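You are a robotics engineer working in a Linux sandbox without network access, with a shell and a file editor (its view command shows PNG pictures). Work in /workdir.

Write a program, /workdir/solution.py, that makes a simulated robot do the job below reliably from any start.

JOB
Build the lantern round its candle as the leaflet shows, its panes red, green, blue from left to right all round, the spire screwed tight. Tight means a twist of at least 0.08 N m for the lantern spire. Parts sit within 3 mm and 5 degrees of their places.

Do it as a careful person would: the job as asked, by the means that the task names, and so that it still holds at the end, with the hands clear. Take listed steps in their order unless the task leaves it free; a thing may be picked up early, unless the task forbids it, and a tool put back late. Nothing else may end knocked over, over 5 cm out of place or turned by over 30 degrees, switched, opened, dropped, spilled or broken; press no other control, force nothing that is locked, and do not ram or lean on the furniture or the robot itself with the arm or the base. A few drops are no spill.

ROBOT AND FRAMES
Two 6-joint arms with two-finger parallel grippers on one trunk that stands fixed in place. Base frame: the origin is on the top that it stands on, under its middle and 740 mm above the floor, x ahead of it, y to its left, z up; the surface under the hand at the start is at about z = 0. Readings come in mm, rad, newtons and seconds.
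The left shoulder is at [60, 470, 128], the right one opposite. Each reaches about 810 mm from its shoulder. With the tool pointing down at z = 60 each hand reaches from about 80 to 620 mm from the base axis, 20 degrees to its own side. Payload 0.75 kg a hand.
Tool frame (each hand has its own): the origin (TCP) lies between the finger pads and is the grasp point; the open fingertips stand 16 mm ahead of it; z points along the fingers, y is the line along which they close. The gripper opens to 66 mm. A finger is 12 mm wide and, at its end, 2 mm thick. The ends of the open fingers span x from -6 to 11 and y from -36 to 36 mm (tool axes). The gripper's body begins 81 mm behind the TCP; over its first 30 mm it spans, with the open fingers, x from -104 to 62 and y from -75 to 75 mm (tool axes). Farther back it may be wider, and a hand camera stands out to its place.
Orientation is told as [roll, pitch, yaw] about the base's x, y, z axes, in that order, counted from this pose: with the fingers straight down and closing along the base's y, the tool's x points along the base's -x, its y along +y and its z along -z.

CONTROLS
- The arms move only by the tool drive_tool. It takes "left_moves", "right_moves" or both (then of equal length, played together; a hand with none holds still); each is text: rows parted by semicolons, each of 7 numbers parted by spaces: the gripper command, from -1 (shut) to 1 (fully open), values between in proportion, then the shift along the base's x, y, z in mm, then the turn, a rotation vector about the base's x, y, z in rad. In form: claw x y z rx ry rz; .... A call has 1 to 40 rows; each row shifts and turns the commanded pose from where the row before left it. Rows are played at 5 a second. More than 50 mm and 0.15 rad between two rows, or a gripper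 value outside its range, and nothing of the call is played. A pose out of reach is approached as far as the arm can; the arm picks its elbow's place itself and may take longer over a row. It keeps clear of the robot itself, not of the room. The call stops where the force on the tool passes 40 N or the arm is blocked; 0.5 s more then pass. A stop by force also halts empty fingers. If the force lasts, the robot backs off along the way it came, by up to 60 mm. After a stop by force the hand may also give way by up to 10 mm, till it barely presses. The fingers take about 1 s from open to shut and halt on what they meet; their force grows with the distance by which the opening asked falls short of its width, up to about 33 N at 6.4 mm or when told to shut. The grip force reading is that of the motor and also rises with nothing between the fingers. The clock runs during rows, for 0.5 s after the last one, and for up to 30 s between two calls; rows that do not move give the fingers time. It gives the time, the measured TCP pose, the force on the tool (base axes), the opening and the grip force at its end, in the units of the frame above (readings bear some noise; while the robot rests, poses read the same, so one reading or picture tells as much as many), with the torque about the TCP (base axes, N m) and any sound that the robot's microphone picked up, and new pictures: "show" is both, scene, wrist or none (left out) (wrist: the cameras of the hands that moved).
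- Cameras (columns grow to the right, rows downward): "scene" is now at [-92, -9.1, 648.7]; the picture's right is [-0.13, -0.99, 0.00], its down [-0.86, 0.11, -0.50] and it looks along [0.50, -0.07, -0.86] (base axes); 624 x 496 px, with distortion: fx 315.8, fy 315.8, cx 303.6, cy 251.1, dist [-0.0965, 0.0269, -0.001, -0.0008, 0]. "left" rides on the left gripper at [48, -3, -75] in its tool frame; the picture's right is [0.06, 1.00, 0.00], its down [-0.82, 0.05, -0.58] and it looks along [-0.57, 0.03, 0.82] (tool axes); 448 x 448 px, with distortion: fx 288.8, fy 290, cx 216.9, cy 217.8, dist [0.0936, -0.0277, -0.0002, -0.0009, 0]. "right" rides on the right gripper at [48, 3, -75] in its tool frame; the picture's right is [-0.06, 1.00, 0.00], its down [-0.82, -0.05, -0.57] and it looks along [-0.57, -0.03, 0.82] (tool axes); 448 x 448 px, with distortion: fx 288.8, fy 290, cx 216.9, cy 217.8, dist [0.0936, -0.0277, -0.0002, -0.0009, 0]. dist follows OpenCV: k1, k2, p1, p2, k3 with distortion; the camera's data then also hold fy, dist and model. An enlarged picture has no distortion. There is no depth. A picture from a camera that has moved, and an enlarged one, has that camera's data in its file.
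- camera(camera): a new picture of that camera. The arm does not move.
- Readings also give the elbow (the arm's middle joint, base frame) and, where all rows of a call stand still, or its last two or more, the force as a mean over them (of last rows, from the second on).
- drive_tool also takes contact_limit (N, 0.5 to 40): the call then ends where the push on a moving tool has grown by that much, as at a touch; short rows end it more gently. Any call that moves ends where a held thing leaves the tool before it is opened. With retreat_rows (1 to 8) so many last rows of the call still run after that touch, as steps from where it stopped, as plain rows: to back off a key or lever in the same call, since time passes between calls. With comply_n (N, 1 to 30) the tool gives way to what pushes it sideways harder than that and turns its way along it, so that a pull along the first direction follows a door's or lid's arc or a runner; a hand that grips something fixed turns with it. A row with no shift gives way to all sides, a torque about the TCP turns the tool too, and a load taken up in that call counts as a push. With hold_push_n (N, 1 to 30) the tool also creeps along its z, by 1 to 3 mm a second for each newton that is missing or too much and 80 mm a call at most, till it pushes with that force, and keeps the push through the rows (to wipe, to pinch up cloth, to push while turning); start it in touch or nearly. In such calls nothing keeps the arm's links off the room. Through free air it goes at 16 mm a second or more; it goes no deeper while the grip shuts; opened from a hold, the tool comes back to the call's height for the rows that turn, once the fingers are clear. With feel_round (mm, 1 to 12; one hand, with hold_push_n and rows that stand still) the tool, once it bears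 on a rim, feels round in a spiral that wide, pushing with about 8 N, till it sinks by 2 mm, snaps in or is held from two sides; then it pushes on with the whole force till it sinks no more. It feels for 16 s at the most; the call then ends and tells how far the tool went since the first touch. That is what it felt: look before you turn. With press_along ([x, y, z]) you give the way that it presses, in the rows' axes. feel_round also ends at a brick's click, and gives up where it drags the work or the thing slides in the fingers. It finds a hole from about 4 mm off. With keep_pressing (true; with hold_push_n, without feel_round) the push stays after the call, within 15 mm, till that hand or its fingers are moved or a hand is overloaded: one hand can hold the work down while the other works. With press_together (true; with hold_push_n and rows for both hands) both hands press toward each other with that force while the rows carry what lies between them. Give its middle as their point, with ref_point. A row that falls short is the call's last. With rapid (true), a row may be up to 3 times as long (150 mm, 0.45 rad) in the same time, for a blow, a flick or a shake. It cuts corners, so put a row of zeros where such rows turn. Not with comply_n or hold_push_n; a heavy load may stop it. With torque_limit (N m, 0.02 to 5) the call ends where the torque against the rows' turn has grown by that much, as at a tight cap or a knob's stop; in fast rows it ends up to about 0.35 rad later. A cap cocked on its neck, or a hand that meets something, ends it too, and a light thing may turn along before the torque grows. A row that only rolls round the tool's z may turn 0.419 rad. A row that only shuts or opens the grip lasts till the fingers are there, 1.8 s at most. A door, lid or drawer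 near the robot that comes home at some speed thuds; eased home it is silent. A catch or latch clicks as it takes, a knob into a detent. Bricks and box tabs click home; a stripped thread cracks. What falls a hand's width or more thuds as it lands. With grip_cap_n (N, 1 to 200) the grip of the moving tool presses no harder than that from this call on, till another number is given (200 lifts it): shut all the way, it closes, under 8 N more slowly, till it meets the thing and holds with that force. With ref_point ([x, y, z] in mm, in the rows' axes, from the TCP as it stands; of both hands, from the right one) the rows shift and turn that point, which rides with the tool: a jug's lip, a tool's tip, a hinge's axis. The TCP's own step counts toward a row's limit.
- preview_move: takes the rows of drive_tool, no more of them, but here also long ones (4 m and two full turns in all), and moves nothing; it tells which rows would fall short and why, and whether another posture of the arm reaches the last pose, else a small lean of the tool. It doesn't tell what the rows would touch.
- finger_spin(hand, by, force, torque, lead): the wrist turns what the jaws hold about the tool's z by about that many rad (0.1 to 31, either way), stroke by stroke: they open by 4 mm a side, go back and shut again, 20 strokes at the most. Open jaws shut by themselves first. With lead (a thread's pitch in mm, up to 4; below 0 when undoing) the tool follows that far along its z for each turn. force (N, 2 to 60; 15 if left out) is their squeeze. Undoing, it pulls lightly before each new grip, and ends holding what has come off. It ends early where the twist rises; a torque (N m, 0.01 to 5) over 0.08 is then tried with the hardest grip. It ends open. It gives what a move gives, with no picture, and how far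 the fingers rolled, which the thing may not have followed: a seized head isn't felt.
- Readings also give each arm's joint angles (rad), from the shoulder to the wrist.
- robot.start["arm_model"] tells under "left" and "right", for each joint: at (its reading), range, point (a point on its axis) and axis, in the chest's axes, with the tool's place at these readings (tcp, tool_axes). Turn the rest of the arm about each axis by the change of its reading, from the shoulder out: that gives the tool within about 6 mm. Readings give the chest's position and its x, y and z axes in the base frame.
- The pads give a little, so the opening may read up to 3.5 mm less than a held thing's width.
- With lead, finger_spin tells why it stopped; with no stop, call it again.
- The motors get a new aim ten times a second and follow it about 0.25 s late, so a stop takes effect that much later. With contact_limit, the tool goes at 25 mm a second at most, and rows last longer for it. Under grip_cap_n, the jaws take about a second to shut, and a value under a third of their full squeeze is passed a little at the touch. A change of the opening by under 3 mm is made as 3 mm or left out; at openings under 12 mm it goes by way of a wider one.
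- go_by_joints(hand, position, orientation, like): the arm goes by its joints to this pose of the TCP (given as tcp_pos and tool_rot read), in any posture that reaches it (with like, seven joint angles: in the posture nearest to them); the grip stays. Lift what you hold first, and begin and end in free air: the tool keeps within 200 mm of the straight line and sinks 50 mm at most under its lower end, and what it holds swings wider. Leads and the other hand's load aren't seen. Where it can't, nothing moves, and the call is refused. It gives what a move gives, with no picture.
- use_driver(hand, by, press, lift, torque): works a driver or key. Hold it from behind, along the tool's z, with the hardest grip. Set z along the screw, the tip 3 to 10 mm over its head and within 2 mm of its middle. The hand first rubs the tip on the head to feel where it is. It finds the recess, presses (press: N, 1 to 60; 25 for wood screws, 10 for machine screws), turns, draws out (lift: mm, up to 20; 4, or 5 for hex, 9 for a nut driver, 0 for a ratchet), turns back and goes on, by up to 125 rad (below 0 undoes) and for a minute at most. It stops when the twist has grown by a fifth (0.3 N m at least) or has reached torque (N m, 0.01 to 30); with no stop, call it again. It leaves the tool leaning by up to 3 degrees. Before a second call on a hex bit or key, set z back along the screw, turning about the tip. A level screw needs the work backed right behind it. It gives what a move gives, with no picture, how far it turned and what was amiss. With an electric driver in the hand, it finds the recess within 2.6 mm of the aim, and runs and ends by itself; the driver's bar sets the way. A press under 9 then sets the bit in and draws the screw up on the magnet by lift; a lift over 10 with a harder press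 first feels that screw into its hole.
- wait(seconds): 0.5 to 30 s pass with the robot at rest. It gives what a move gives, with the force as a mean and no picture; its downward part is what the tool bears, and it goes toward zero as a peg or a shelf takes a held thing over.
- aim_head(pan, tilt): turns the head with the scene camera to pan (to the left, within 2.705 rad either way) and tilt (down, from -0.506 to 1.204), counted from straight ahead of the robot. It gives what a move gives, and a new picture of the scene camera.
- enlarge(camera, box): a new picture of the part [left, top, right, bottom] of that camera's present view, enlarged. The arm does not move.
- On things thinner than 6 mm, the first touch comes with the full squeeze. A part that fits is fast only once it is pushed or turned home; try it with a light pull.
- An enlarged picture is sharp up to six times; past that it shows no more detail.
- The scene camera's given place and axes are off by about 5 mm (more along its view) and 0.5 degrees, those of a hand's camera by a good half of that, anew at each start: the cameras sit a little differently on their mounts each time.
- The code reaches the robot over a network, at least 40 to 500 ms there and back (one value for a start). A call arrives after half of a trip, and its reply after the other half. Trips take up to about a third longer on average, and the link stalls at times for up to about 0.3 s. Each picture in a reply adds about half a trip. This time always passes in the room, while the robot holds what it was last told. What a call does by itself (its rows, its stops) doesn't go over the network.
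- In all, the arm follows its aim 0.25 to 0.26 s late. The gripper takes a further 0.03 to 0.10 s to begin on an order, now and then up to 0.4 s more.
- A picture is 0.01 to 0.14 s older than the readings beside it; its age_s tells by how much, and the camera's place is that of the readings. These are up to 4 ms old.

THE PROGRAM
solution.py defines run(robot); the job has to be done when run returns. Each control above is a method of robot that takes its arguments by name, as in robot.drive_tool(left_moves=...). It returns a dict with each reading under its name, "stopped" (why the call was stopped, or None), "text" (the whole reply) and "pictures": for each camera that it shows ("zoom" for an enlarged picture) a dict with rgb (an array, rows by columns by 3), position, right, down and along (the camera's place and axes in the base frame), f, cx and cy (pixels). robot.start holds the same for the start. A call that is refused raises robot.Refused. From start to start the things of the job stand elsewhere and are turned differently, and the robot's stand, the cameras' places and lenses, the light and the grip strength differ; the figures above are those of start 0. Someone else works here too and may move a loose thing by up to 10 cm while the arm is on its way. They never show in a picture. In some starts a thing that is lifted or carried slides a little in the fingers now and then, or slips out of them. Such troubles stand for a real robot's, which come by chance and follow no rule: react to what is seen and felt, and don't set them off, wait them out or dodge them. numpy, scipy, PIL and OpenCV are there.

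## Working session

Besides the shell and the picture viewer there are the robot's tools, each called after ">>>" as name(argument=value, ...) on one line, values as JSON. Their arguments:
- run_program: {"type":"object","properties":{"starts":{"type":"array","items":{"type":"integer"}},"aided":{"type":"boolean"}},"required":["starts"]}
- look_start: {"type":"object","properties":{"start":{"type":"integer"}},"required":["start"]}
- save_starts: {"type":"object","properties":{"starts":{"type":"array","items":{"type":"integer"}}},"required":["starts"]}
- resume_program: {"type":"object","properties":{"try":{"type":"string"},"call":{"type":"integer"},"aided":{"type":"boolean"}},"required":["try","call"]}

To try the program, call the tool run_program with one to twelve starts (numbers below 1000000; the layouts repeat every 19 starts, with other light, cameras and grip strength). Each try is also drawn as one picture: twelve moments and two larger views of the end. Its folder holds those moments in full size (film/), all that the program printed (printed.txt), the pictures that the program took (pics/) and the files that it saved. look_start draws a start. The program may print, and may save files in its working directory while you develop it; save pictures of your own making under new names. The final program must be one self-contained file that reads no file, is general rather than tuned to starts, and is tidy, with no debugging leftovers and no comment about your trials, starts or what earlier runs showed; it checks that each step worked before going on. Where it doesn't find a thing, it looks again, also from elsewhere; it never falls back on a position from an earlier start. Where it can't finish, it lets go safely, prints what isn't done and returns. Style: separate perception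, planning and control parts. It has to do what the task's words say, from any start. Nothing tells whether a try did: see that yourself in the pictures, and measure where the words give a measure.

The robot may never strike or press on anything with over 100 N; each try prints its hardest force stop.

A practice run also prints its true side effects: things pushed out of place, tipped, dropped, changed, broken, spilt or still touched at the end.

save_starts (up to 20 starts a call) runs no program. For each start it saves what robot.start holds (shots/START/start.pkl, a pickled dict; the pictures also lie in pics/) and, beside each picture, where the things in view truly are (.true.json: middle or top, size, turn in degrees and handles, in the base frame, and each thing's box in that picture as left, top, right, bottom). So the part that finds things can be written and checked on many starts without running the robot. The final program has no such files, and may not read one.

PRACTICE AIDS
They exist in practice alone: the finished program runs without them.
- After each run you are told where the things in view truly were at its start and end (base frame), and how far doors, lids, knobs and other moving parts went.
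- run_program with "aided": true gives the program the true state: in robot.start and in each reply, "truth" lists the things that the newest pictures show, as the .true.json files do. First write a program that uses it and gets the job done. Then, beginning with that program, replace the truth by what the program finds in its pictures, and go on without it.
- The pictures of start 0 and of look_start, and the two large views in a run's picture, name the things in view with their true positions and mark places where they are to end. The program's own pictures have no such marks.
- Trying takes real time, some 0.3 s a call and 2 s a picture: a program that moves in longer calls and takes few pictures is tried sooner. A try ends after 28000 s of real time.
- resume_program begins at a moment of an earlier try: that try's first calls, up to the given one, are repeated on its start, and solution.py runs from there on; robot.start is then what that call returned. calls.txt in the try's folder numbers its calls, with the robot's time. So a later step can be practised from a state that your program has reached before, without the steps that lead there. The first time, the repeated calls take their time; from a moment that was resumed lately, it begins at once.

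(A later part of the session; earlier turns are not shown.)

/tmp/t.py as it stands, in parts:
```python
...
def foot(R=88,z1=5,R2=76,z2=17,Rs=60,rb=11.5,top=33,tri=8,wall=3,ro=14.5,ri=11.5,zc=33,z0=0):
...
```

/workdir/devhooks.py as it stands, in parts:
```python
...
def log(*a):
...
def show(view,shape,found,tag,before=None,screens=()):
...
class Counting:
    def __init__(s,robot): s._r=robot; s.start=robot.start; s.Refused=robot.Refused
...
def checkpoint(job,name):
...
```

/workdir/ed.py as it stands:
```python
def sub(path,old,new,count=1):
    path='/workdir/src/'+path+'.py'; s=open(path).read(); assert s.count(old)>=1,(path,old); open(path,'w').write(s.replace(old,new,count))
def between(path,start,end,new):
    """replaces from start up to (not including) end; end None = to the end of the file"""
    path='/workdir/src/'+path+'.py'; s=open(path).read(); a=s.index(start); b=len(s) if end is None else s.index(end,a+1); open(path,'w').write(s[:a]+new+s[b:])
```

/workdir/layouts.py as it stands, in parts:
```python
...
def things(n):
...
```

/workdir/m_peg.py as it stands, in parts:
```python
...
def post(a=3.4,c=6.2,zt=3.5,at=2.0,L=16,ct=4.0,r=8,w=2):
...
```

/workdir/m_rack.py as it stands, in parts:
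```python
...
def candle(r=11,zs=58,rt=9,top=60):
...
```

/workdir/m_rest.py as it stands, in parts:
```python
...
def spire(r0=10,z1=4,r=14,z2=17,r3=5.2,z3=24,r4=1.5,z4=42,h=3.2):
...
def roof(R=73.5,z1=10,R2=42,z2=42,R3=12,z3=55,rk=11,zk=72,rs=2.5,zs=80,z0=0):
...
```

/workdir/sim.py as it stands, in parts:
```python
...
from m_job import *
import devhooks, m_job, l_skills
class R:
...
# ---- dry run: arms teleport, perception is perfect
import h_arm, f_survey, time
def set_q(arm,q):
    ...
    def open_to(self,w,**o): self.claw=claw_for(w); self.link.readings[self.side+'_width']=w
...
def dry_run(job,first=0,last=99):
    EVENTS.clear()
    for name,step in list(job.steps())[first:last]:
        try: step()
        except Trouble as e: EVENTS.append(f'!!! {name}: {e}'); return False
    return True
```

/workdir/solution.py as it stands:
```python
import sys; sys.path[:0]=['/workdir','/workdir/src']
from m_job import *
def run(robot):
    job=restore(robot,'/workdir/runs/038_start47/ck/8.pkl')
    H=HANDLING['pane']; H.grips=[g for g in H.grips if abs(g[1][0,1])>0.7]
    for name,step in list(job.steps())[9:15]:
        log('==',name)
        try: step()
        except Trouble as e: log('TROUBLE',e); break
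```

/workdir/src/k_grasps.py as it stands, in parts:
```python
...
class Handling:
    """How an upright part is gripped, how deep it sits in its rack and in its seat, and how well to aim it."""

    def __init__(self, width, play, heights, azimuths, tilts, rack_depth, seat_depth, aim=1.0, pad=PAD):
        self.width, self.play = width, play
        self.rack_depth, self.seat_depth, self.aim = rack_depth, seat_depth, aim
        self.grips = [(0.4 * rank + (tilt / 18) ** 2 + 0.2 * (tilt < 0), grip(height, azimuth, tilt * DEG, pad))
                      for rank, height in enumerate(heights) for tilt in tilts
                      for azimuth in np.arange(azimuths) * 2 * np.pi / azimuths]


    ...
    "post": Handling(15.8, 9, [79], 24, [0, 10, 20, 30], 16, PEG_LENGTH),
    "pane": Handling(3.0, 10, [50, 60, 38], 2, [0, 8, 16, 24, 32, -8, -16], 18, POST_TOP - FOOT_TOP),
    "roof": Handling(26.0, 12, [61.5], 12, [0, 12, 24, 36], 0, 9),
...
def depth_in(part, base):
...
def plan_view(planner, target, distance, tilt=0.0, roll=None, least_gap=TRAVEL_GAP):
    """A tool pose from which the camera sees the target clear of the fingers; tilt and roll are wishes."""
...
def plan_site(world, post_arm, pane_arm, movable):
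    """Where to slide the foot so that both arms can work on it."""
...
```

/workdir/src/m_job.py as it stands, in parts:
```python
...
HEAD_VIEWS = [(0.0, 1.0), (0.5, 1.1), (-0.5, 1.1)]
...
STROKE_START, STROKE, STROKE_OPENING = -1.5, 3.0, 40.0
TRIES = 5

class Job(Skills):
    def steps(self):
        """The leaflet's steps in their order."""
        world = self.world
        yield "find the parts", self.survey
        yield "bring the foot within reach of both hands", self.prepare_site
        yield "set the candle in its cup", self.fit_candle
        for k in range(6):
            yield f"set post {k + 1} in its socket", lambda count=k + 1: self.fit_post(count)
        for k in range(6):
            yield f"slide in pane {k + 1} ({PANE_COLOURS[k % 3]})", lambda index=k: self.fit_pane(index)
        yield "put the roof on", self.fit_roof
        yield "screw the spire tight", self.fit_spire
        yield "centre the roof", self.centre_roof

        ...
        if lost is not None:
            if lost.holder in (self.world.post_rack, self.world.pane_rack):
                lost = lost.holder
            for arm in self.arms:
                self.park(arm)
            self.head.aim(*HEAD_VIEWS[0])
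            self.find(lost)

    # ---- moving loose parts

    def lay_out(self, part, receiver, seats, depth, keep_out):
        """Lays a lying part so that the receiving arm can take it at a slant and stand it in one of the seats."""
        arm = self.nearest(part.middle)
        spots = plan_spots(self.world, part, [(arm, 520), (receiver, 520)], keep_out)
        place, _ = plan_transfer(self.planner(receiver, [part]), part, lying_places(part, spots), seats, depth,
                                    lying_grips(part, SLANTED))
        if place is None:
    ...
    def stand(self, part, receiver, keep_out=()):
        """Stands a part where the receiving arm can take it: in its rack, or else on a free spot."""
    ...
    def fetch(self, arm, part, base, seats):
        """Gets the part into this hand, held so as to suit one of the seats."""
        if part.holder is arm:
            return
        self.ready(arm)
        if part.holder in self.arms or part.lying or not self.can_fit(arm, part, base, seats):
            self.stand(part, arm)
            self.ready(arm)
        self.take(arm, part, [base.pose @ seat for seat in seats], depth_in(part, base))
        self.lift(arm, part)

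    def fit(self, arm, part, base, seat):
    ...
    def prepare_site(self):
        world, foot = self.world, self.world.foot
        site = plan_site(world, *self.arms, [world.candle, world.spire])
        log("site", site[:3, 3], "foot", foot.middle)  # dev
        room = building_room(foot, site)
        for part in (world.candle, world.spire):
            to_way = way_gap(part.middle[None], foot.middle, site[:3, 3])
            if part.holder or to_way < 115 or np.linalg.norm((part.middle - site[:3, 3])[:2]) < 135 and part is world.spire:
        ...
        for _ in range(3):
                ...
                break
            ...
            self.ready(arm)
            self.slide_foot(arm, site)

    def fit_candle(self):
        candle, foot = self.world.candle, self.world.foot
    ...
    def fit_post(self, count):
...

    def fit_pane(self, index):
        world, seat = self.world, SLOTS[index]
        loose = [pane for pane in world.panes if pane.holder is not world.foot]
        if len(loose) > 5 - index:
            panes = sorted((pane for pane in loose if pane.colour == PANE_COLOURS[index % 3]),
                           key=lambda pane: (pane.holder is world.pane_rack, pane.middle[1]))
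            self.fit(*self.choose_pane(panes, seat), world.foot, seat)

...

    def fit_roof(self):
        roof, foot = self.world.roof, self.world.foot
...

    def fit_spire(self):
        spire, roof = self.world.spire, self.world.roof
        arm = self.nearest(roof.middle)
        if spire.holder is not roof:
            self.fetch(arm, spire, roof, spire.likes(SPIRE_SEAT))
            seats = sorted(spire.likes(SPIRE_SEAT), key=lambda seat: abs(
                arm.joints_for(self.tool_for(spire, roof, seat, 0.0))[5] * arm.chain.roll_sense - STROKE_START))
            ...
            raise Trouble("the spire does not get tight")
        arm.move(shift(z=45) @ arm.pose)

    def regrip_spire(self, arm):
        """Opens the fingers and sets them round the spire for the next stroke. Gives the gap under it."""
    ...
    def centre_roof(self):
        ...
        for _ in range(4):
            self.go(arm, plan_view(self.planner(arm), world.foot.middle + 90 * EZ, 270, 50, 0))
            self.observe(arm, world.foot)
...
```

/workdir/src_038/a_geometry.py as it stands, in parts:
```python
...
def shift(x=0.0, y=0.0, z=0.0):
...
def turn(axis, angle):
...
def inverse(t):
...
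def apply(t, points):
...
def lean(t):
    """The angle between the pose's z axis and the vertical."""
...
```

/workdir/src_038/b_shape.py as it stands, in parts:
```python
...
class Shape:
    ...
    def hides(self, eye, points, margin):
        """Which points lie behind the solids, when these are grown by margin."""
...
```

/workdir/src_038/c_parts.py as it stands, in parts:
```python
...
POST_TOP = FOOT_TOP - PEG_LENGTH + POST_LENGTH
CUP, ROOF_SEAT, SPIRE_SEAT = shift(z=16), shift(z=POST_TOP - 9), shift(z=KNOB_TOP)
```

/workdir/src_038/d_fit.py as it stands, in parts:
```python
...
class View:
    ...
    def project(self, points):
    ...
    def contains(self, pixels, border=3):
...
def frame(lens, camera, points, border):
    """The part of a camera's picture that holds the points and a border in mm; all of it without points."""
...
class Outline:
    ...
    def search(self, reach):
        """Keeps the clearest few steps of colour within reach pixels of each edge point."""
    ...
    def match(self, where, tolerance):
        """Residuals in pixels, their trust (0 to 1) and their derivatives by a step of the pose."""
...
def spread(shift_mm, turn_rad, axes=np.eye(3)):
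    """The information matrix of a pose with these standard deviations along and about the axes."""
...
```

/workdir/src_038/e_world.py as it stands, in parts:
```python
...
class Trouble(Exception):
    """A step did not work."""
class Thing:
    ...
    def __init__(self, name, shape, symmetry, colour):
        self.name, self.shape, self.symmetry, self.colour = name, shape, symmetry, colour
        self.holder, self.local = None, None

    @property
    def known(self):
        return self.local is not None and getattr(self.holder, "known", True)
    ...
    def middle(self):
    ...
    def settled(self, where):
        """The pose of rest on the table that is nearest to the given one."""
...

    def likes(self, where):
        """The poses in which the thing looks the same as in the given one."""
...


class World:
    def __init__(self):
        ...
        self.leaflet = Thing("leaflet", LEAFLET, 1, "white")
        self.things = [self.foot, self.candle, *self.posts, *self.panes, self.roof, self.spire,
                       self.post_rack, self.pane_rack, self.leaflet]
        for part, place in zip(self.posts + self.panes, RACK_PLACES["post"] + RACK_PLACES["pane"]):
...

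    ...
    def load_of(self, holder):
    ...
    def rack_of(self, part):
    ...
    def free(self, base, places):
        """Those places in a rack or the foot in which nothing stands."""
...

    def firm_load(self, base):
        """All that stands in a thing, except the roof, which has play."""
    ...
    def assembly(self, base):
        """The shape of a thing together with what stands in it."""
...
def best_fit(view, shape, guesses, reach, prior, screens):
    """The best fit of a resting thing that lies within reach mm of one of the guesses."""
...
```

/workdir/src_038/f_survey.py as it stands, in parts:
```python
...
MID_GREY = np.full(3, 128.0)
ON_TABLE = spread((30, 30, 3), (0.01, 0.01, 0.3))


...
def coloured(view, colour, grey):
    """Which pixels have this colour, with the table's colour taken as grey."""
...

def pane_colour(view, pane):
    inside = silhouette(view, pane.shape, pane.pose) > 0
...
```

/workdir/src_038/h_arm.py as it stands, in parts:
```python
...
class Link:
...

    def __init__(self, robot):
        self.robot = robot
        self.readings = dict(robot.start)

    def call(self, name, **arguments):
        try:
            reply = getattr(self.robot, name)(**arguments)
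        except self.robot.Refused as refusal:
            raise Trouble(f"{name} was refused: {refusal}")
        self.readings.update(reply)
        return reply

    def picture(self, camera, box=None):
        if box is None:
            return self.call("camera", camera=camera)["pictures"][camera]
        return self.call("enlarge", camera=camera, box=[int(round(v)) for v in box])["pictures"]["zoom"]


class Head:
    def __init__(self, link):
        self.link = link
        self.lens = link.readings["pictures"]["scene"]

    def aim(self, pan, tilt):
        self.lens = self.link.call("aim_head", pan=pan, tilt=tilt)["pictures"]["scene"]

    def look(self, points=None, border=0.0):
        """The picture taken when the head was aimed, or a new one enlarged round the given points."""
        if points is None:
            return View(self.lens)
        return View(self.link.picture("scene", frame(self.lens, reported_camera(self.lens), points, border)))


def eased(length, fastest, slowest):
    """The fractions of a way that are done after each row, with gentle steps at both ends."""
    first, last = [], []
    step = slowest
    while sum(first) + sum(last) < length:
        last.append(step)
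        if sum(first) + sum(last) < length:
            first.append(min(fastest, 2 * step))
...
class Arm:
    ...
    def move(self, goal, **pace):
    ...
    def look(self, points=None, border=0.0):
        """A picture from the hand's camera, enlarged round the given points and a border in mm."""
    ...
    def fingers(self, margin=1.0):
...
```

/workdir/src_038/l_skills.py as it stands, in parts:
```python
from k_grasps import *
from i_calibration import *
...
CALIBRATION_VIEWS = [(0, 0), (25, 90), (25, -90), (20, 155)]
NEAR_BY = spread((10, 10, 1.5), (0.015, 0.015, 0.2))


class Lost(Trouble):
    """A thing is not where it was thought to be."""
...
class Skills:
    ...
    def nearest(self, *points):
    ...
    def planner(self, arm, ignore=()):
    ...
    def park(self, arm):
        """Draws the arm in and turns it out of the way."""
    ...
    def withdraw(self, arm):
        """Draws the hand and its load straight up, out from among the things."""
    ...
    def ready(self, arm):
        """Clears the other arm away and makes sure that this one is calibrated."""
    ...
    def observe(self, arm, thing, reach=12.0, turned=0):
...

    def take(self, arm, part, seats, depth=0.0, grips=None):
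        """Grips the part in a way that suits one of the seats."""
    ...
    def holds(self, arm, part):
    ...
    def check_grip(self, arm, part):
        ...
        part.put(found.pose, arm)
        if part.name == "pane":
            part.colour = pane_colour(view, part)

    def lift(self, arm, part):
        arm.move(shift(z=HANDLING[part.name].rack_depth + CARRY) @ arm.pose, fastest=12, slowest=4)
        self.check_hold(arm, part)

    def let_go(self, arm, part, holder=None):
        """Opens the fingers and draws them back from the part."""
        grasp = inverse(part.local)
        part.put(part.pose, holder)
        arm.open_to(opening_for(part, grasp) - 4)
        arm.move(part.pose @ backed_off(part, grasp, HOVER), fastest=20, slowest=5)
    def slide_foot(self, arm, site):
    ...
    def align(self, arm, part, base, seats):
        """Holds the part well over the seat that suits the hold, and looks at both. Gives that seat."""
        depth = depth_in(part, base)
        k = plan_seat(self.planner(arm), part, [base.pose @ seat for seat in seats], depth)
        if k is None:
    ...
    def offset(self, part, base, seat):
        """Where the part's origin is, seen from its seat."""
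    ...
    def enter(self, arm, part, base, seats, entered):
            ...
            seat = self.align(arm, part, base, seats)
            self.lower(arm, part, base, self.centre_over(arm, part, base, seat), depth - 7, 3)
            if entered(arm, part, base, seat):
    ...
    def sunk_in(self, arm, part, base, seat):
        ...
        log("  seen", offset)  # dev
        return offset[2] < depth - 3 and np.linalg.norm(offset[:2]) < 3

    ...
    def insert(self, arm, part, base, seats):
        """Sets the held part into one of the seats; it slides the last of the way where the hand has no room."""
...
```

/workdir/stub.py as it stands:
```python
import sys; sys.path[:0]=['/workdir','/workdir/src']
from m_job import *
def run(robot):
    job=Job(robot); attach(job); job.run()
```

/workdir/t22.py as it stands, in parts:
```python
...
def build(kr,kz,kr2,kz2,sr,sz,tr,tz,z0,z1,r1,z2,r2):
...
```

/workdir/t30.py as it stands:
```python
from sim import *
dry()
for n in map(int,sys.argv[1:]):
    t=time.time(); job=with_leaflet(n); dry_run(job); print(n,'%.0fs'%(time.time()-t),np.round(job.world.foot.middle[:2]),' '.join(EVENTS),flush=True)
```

View /workdir/runs/038_start50/film.png

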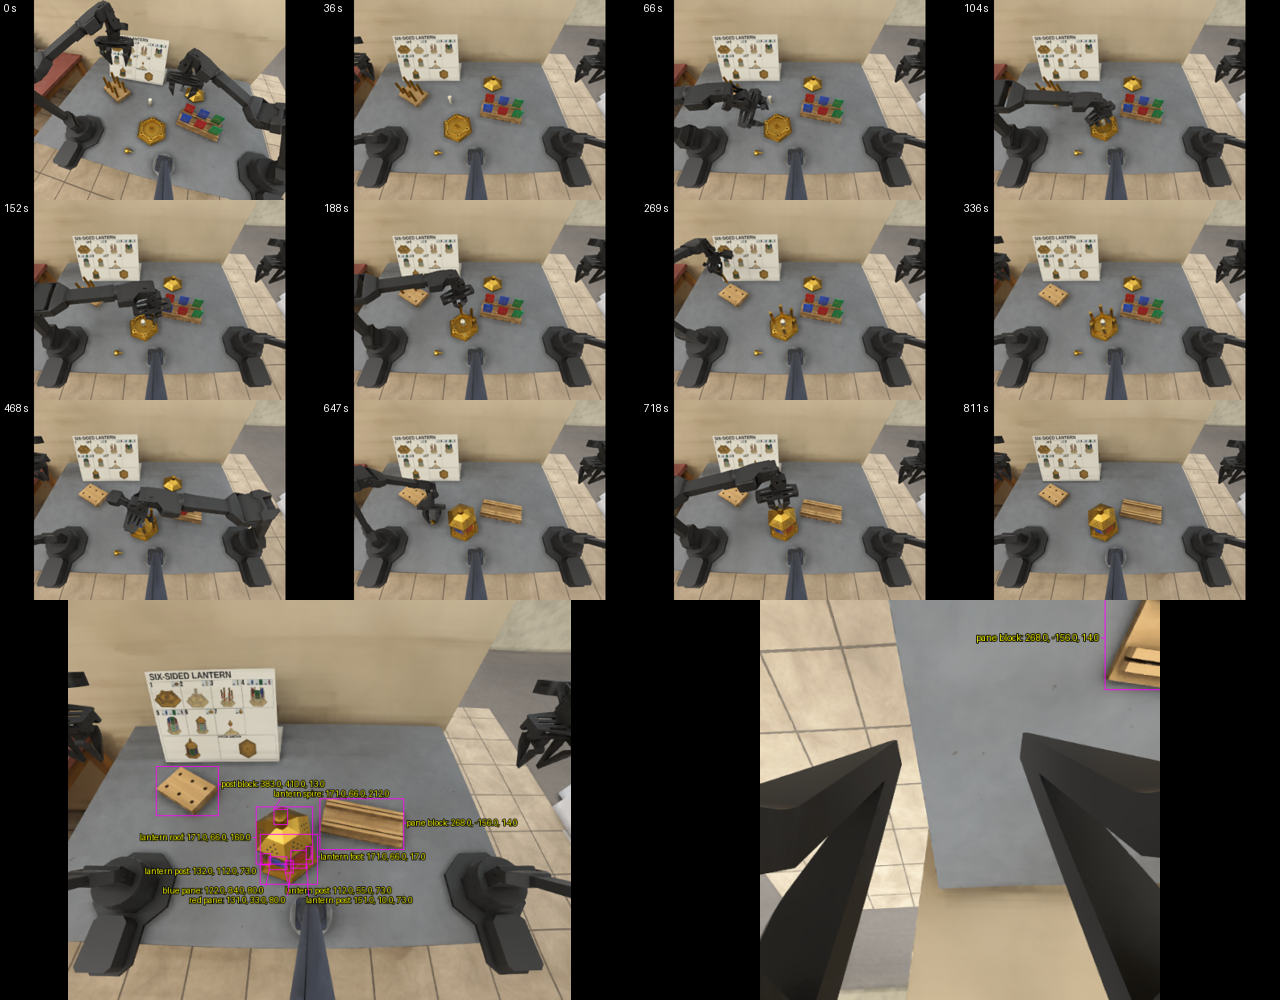

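```bash
cd /workdir; cat > /tmp/e.py <<'E'
import sys; sys.path.insert(0,'/workdir')
from ed import *
# ---- world
sub('e_world','''        self.holder, self.local = None, None

    @property
    def known''','''        self.holder = self.local = self.last_place = None

    @property
    def known''')
sub('e_world','''    def likes(self, where):''','''    def forget(self):
        if self.known:
            self.last_place = self.middle
        self.holder = self.local = None

    def likes(self, where):''')
sub('e_world','''        self.things = [self.foot, self.candle, *self.posts, *self.panes, self.roof, self.spire,
                       self.post_rack, self.pane_rack, self.leaflet]''','''        self.things = [self.leaflet, self.pane_rack, self.foot, self.post_rack, self.roof, self.spire, self.candle,
                       *self.posts, *self.panes]''')
sub('e_world','''    def firm_load(self, base):''','''    def homes(self, part):
        """The things that have places made for the part, each with those that are free."""
        homes = [(self.foot, FOOT_PLACES.get(part.name, [])), (self.rack_of(part), RACK_PLACES.get(part.name, []))]
        return [(base, self.free(base, places)) for base, places in homes if self.free(base, places)]

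    def firm_load(self, base):''')
sub('c_parts','''shift(z=POST_TOP - 9), shift(z=KNOB_TOP)''','''shift(z=POST_TOP - 9), shift(z=KNOB_TOP)
FOOT_PLACES = {"candle": [CUP], "post": SOCKETS, "pane": SLOTS, "roof": [ROOF_SEAT]}''')
# ---- survey
between('f_survey','def pane_colour(',None,'''def colour_shares(view, part, where, screens, colours):
    """For each colour, the share of the part's visible surface that shows it."""
    points = apply(where, part.shape.skin)
    points += 0.15 * (apply(where, part.centre) - points)
    points = points[view.contains(view.project(points))]
    for shape, screen_pose, _ in screens:
        local = inverse(screen_pose)
        points = points[~shape.hides(apply(local, view.eye), apply(local, points), 1.0)]
    columns, rows = np.round(view.project(points)).astype(int).T
    return np.array([coloured(view, colour, MID_GREY)[rows, columns].sum() / (len(points) + 5) for colour in colours])


def search_places(view, world, part, base, places, screens):
    """The part's pose, if the view shows it in one of these places of a rack or the foot."""
    screens = world.screens(part) + screens
    rolls = np.arange(-60, 60, 12) if part.name == "post" and base is not world.foot else [0]
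    reach = 25 if base is world.pane_rack else 3
    best, best_score = None, SURE
    for place in places:
        guesses = [base.pose @ place @ turn(EZ, roll * DEG) for roll in rolls]
        found = best_fit(view, part.shape, guesses, reach, NEAR_BY, screens)
        off = np.abs((inverse(base.pose @ place) @ found.pose)[:3, 3]) - (reach + 1, 4, 4)
        share = colour_shares(view, part, found.pose, screens, [part.colour])[0]
        score = found.support * min(1.0, share / 0.45, found.count / 40) * (off.max() < 0)
        show(view, part.shape, found, f"place {part.name} {score:.2f} {share:.2f}", base.pose @ place)  # dev
        if score > best_score:
            best, best_score = found.pose, score
    return best


def sort_panes(view, world):
    """Notes which of the panes in the rack has which colour."""
    panes = world.load_of(world.pane_rack)
    colours = [pane.colour for pane in panes]
    shares = [colour_shares(view, pane, pane.pose, world.screens(pane), colours) for pane in panes]
    places = [pane.local for pane in panes]
    for k, place in zip(linear_sum_assignment(shares, maximize=True)[1], places):
        panes[k].local = place
    log("pane shares", np.sort(shares, axis=1)[:, [-1, -3]].T)  # dev
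''')
sub('f_survey','''ON_TABLE = spread((30, 30, 3), (0.01, 0.01, 0.3))''','''ON_TABLE = spread((30, 30, 3), (0.01, 0.01, 0.3))
NEAR_BY = spread((10, 10, 1.5), (0.015, 0.015, 0.2))''')
sub('l_skills','''NEAR_BY = spread((10, 10, 1.5), (0.015, 0.015, 0.2))
''','')
# ---- grasps
sub('k_grasps','''    def __init__(self, width, play, heights, azimuths, tilts, rack_depth, seat_depth, aim=1.0, pad=PAD):
        self.width, self.play = width, play
        self.rack_depth, self.seat_depth, self.aim = rack_depth, seat_depth, aim''','''    def __init__(self, width, play, heights, azimuths, tilts, rack_depth, seat_depth, aim=1.0, peck=7.0, pad=PAD):
        self.width, self.play = width, play
        self.rack_depth, self.seat_depth, self.aim, self.peck = rack_depth, seat_depth, aim, peck''')
sub('k_grasps','''18, POST_TOP - FOOT_TOP),''','''18, POST_TOP - FOOT_TOP, peck=10),''')
sub('k_grasps','''how deep it sits in its rack and in its seat, and how well to aim it."""''','''how deep it sits in rack and seat, and how it is aimed and tried there."""''')
# ---- skills
sub('l_skills','''depth - 7, 3)''','''depth - HANDLING[part.name].peck, 3)''')
sub('l_skills','''        depth = depth_in(part, base)
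        if self.offset(part, base, seat)[2] > depth - 3.5:''','''        mouth = depth_in(part, base) - HANDLING[part.name].peck / 2
        if self.offset(part, base, seat)[2] > mouth:''')
sub('l_skills','''return offset[2] < depth - 3 and''','''return offset[2] < mouth + 0.5 and''')
sub('l_skills','''        if part.name == "pane":
            part.colour = pane_colour(view, part)
''','''        if part.name == "pane":
            self.check_colour(view, part, [arm.fingers()])

    def check_colour(self, view, pane, screens):
        """A pane that shows another colour than it should was mistaken for one that is still in the rack."""
        shares = dict(zip(PANE_COLOURS, colour_shares(view, pane, pane.pose, screens, PANE_COLOURS)))
        log("  colour", pane.colour, np.array(list(shares.values())))  # dev
        for other in self.world.load_of(self.world.pane_rack):
            if shares[other.colour] > 0.5 and shares[pane.colour] < 0.1:
                pane.colour, other.colour = other.colour, pane.colour
                raise Trouble(f"the pane in the hand is {pane.colour}")
''')
sub('l_skills','''    def take(self, arm''','''    def look_from(self, arm, target, tilt, roll=None, distance=270):
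        self.go(arm, plan_view(self.planner(arm), target, distance, tilt, roll))

    def take(self, arm''')
# ---- job
between('m_job','    def steps(self):','    # ---- moving loose parts','''    def __init__(self, robot):
        super().__init__(robot)
        self.site = None
        self.tight = False

    def steps(self):
        """The leaflet's steps in their order. A step that is done already does nothing."""
        yield "find the parts", self.survey
        yield "bring the foot within reach of both hands", self.prepare_site
        yield "set the candle in its cup", self.fit_candle
        for k in range(6):
            yield f"set post {k + 1} in its socket", lambda count=k + 1: self.fit_post(count)
        for k in range(6):
            yield f"slide in pane {k + 1} ({PANE_COLOURS[k % 3]})", lambda index=k: self.fit_pane(index)
        yield "put the roof on", self.fit_roof
        yield "screw the spire tight", self.fit_spire
        yield "centre the roof", self.centre_roof

    def run(self):
        """Works through the steps; after a trouble it clears up and goes through them again."""
        steps = list(self.steps())
        troubles, trouble, reached = np.zeros(len(steps), int), None, 0
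        while reached < len(steps) and troubles[reached] < TRIES:
            try:
                if trouble:
                    self.recover(trouble, troubles[reached])
                for k, (name, step) in enumerate(steps):
                    if k >= reached: log("==", name)  # dev
                    step()
                    if k >= reached: checkpoint(self, str(k))  # dev
                    reached = max(reached, k + 1)
            except (Trouble, ArithmeticError, LookupError, ValueError) as error:
                print(f"Trouble: {error}.")
                log("TROUBLE", error); log_error(error)  # dev
                trouble = error
                troubles[reached] += 1
        self.finish()
        left = [name for name, _ in steps[reached:]]
        print("Not done: " + "; ".join(left) if left else "The lantern is built.")

    def finish(self):
        """Sets down what is still held and takes the hands away."""
        for arm in self.arms:
            for action in (self.empty, self.withdraw, self.park):
                try:
                    action(arm)
                except Trouble as error:
                    print(f"Trouble: {error}.")

    def recover(self, trouble, count):
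        """Frees the hands from among the things. A hold that has failed several times is given up."""
        if isinstance(trouble, Lost):
            trouble.thing.forget()
        for arm in self.arms:
            for part in self.world.load_of(arm):
                if not self.holds(arm, part):
                    part.forget()
            if not self.world.load_of(arm):
                arm.open_to(max(arm.width + 8, 20), grip_cap_n=200)
            self.withdraw(arm)
        for arm in self.arms:
            if count % 3 == 2 and self.world.foot.known:
                self.empty(arm)

    def empty(self, arm):
        for part in self.world.load_of(arm):
            self.stand(part, arm)

    # ---- finding things

    def survey(self):
        """Finds each thing whose place is not known."""
        for thing in self.world.things:
            if not thing.known:
                if not (self.find_at_home(thing) or self.find_on_table(thing)):
                    raise Lost(thing)
                log("found", thing.name, thing.middle, lean(thing.pose) / DEG, getattr(thing.holder, "name", ""))  # dev
                if thing is self.world.pane_rack and thing.last_place is None:
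                    sort_panes(self.head.look(apply(thing.pose, self.world.assembly(thing).corners), 10), self.world)

    def find_at_home(self, part):
        """Looks with a hand into the rack and the foot, if the part was lost near them."""
        for base, places in self.world.homes(part):
            if part.last_place is not None and np.linalg.norm((part.last_place - base.middle)[:2]) < 160:
                arm = self.nearest(base.middle)
                self.ready(arm)
                for tilt, roll in ((35, 0), (10, 90)):
                    self.look_from(arm, base.middle + 40 * EZ, tilt, roll)
                    self.observe(arm, base, 20, 10)
                    view = arm.look(np.vstack([apply(base.pose @ place, part.shape.corners) for place in places]), 25)
                    where = search_places(view, self.world, part, base, places, [arm.fingers()])
                    if where is not None:
                        part.put(where, base)
                        return True
        return False

    def find_on_table(self, thing):
        """Searches the table with the head turned this way and that."""
        for arm in self.arms:
            self.park(arm)
        for angles in HEAD_VIEWS:
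            self.head.aim(*angles)
            where = search(self.head.look, self.world, thing)
            if where is not None:
                thing.put(thing.settled(where))
                return True
        return False

''')
sub('m_job','TRIES = 5','TRIES = 7')
sub('m_job','''        if part.holder is arm:
            return
        self.ready(arm)''','''        if part.holder is arm:
            return
        self.empty(arm)
        self.ready(arm)''')
sub('m_job','''        site = plan_site(world, *self.arms, [world.candle, world.spire])
''','''        if self.site is not None and np.linalg.norm((foot.middle - self.site)[:2]) < 30:
            return
        if any(post.holder is foot for post in world.posts):
            return
        loose = [part for part in (world.candle, world.spire) if part.holder is not foot]
        site = plan_site(world, *self.arms, [world.candle, world.spire])
''')
sub('m_job','''        for part in (world.candle, world.spire):
            to_way''','''        for part in loose:
            to_way''')
sub('m_job','''            self.slide_foot(arm, site)
''','''            self.slide_foot(arm, site)
        self.site = foot.middle
''')
between('m_job','    def fit_pane(','    def fit_roof(','''    def fit_pane(self, index):
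        world, arm, seat = self.world, self.arms[1], SLOTS[index]
        if world.free(world.foot, [seat]):
            panes = [pane for pane in world.panes if pane.holder is not world.foot and pane.colour == PANE_COLOURS[index % 3]]
            self.fit(arm, min(panes, key=lambda pane: (pane.holder is world.pane_rack, pane.middle[1])), world.foot, seat)

''')
sub('m_job','''        arm = self.nearest(roof.middle)
        if spire.holder is not roof:''','''        arm = self.nearest(roof.middle)
        if self.tight:
            return
        if spire.holder is not roof:''')
sub('m_job','''        arm.move(shift(z=45) @ arm.pose)

    def regrip''','''        self.tight = True
        arm.move(shift(z=45) @ arm.pose)

    def regrip''')
sub('m_job','''self.go(arm, plan_view(self.planner(arm), world.foot.middle + 90 * EZ, 270, 50, 0))''','''self.look_from(arm, world.foot.middle + 90 * EZ, 50, 0)''')
E
python /tmp/e.py; cat >> devhooks.py <<'E'

def log_error(e):
    import traceback
    if type(e).__name__ not in ('Trouble','Lost'): log('BUG',traceback.format_exc()[-600:].replace('\n',' / '))
    else: log('  from',' < '.join(f.name for f in traceback.extract_tb(e.__traceback__)[:0:-1]))
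E
sed -i 's/for name,step in list(job.steps())\[first:last\]:/for name,step in list(job.steps())[first:last]:/' sim.py
cat > build.py <<'E'
"""concatenates src/*.py into solution.py (build.py [out])"""
import glob,re,sys
imports,parts=set(),[]
for path in sorted(glob.glob('/workdir/src/[a-z]_*.py')):
    lines=[]
    for line in open(path).read().split('\n'):
        if line.rstrip().endswith('# dev') or re.match(r'from [a-z]_\w+ import \*',line): continue
        if re.match(r'(from [\w.]+ )?import ',line): imports.add(line); continue
        lines.append(line)
    parts.append('\n'.join(lines).strip('\n'))
std=sorted((l for l in imports if re.search(r'\b(re|functools|itertools|math)\b',l)),key=lambda l:(l[0]!='i',l))
ext=sorted(imports-set(std),key=lambda l:(l[0]!='i',l))
text=open('/workdir/src/header.txt').read()+'\n'.join(std)+'\n\n'+'\n'.join(ext)+'\n\n'+'\n\n\n'.join(parts)+'\n\n\ndef run(robot):\n    Job(robot).run()\n'
compile(text,'solution.py','exec'); open(sys.argv[1] if len(sys.argv)>1 else '/workdir/solution.py','w').write(text); print(text.count('\n'),'lines')
E
cat > src/header.txt <<'E'
"""Builds the six-sided lantern round its candle.

Perception fits edge models of the parts to pictures, planning chooses grasps and ways that keep clear of all
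known things, and control moves the soft arms. The job at the end of the file checks each step before the next.
Lengths are in mm and angles in rad; a pose is a 4 x 4 matrix in the base frame.
"""
E
python build.py /tmp/s.py; python -m pyflakes /tmp/s.py 2>&1 | head; head -20 /tmp/s.py; python t30.py 9 12 3
```

```text
2233 lines
python3.13: No module named pyflakes
"""Builds the six-sided lantern round its candle.

Perception fits edge models of the parts to pictures, planning chooses grasps and ways that keep clear of all
known things, and control moves the soft arms. The job at the end of the file checks each step before the next.
Lengths are in mm and angles in rad; a pose is a 4 x 4 matrix in the base frame.
"""
import re
from functools import cached_property

import cv2
import numpy as np
from scipy.optimize import least_squares
from scipy.optimize import linear_sum_assignment
from scipy.spatial import ConvexHull
from scipy.spatial.transform import Rotation

# =============================================================================
# Geometry: poses are 4 x 4 matrices, lengths are mm, angles are rad
# =============================================================================

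9 53s [165.  20.] l:cand0 l:foot0 l:cand0 l:post0 l:post0 l:post0 l:post0 l:post0 l:post0 r:pane0 r:pane8 r:pane16 r:pane8 r:pane8 r:pane0 r:roof12 l:spir42 l:spir0
12 53s [165.  50.] l:foot0 l:cand0 l:post0 l:post0 l:post0 l:post0 l:post0 l:post0 r:pane24 r:pane16 r:pane8 r:pane0 r:pane8 r:pane24 r:roof12 l:spir0 l:spir35 l:spir0
3 57s [165. -20.] l:foot0 l:cand0 l:post10 l:post10 l:post10 l:post0 l:post0 l:post0 r:pane0 r:pane8 r:pane0 r:pane8 r:pane0 r:pane0 r:roof0 l:spir35 r:spir0
```

```bash
cd /workdir; cp stub.py solution.py
```

```text
(no output)
```

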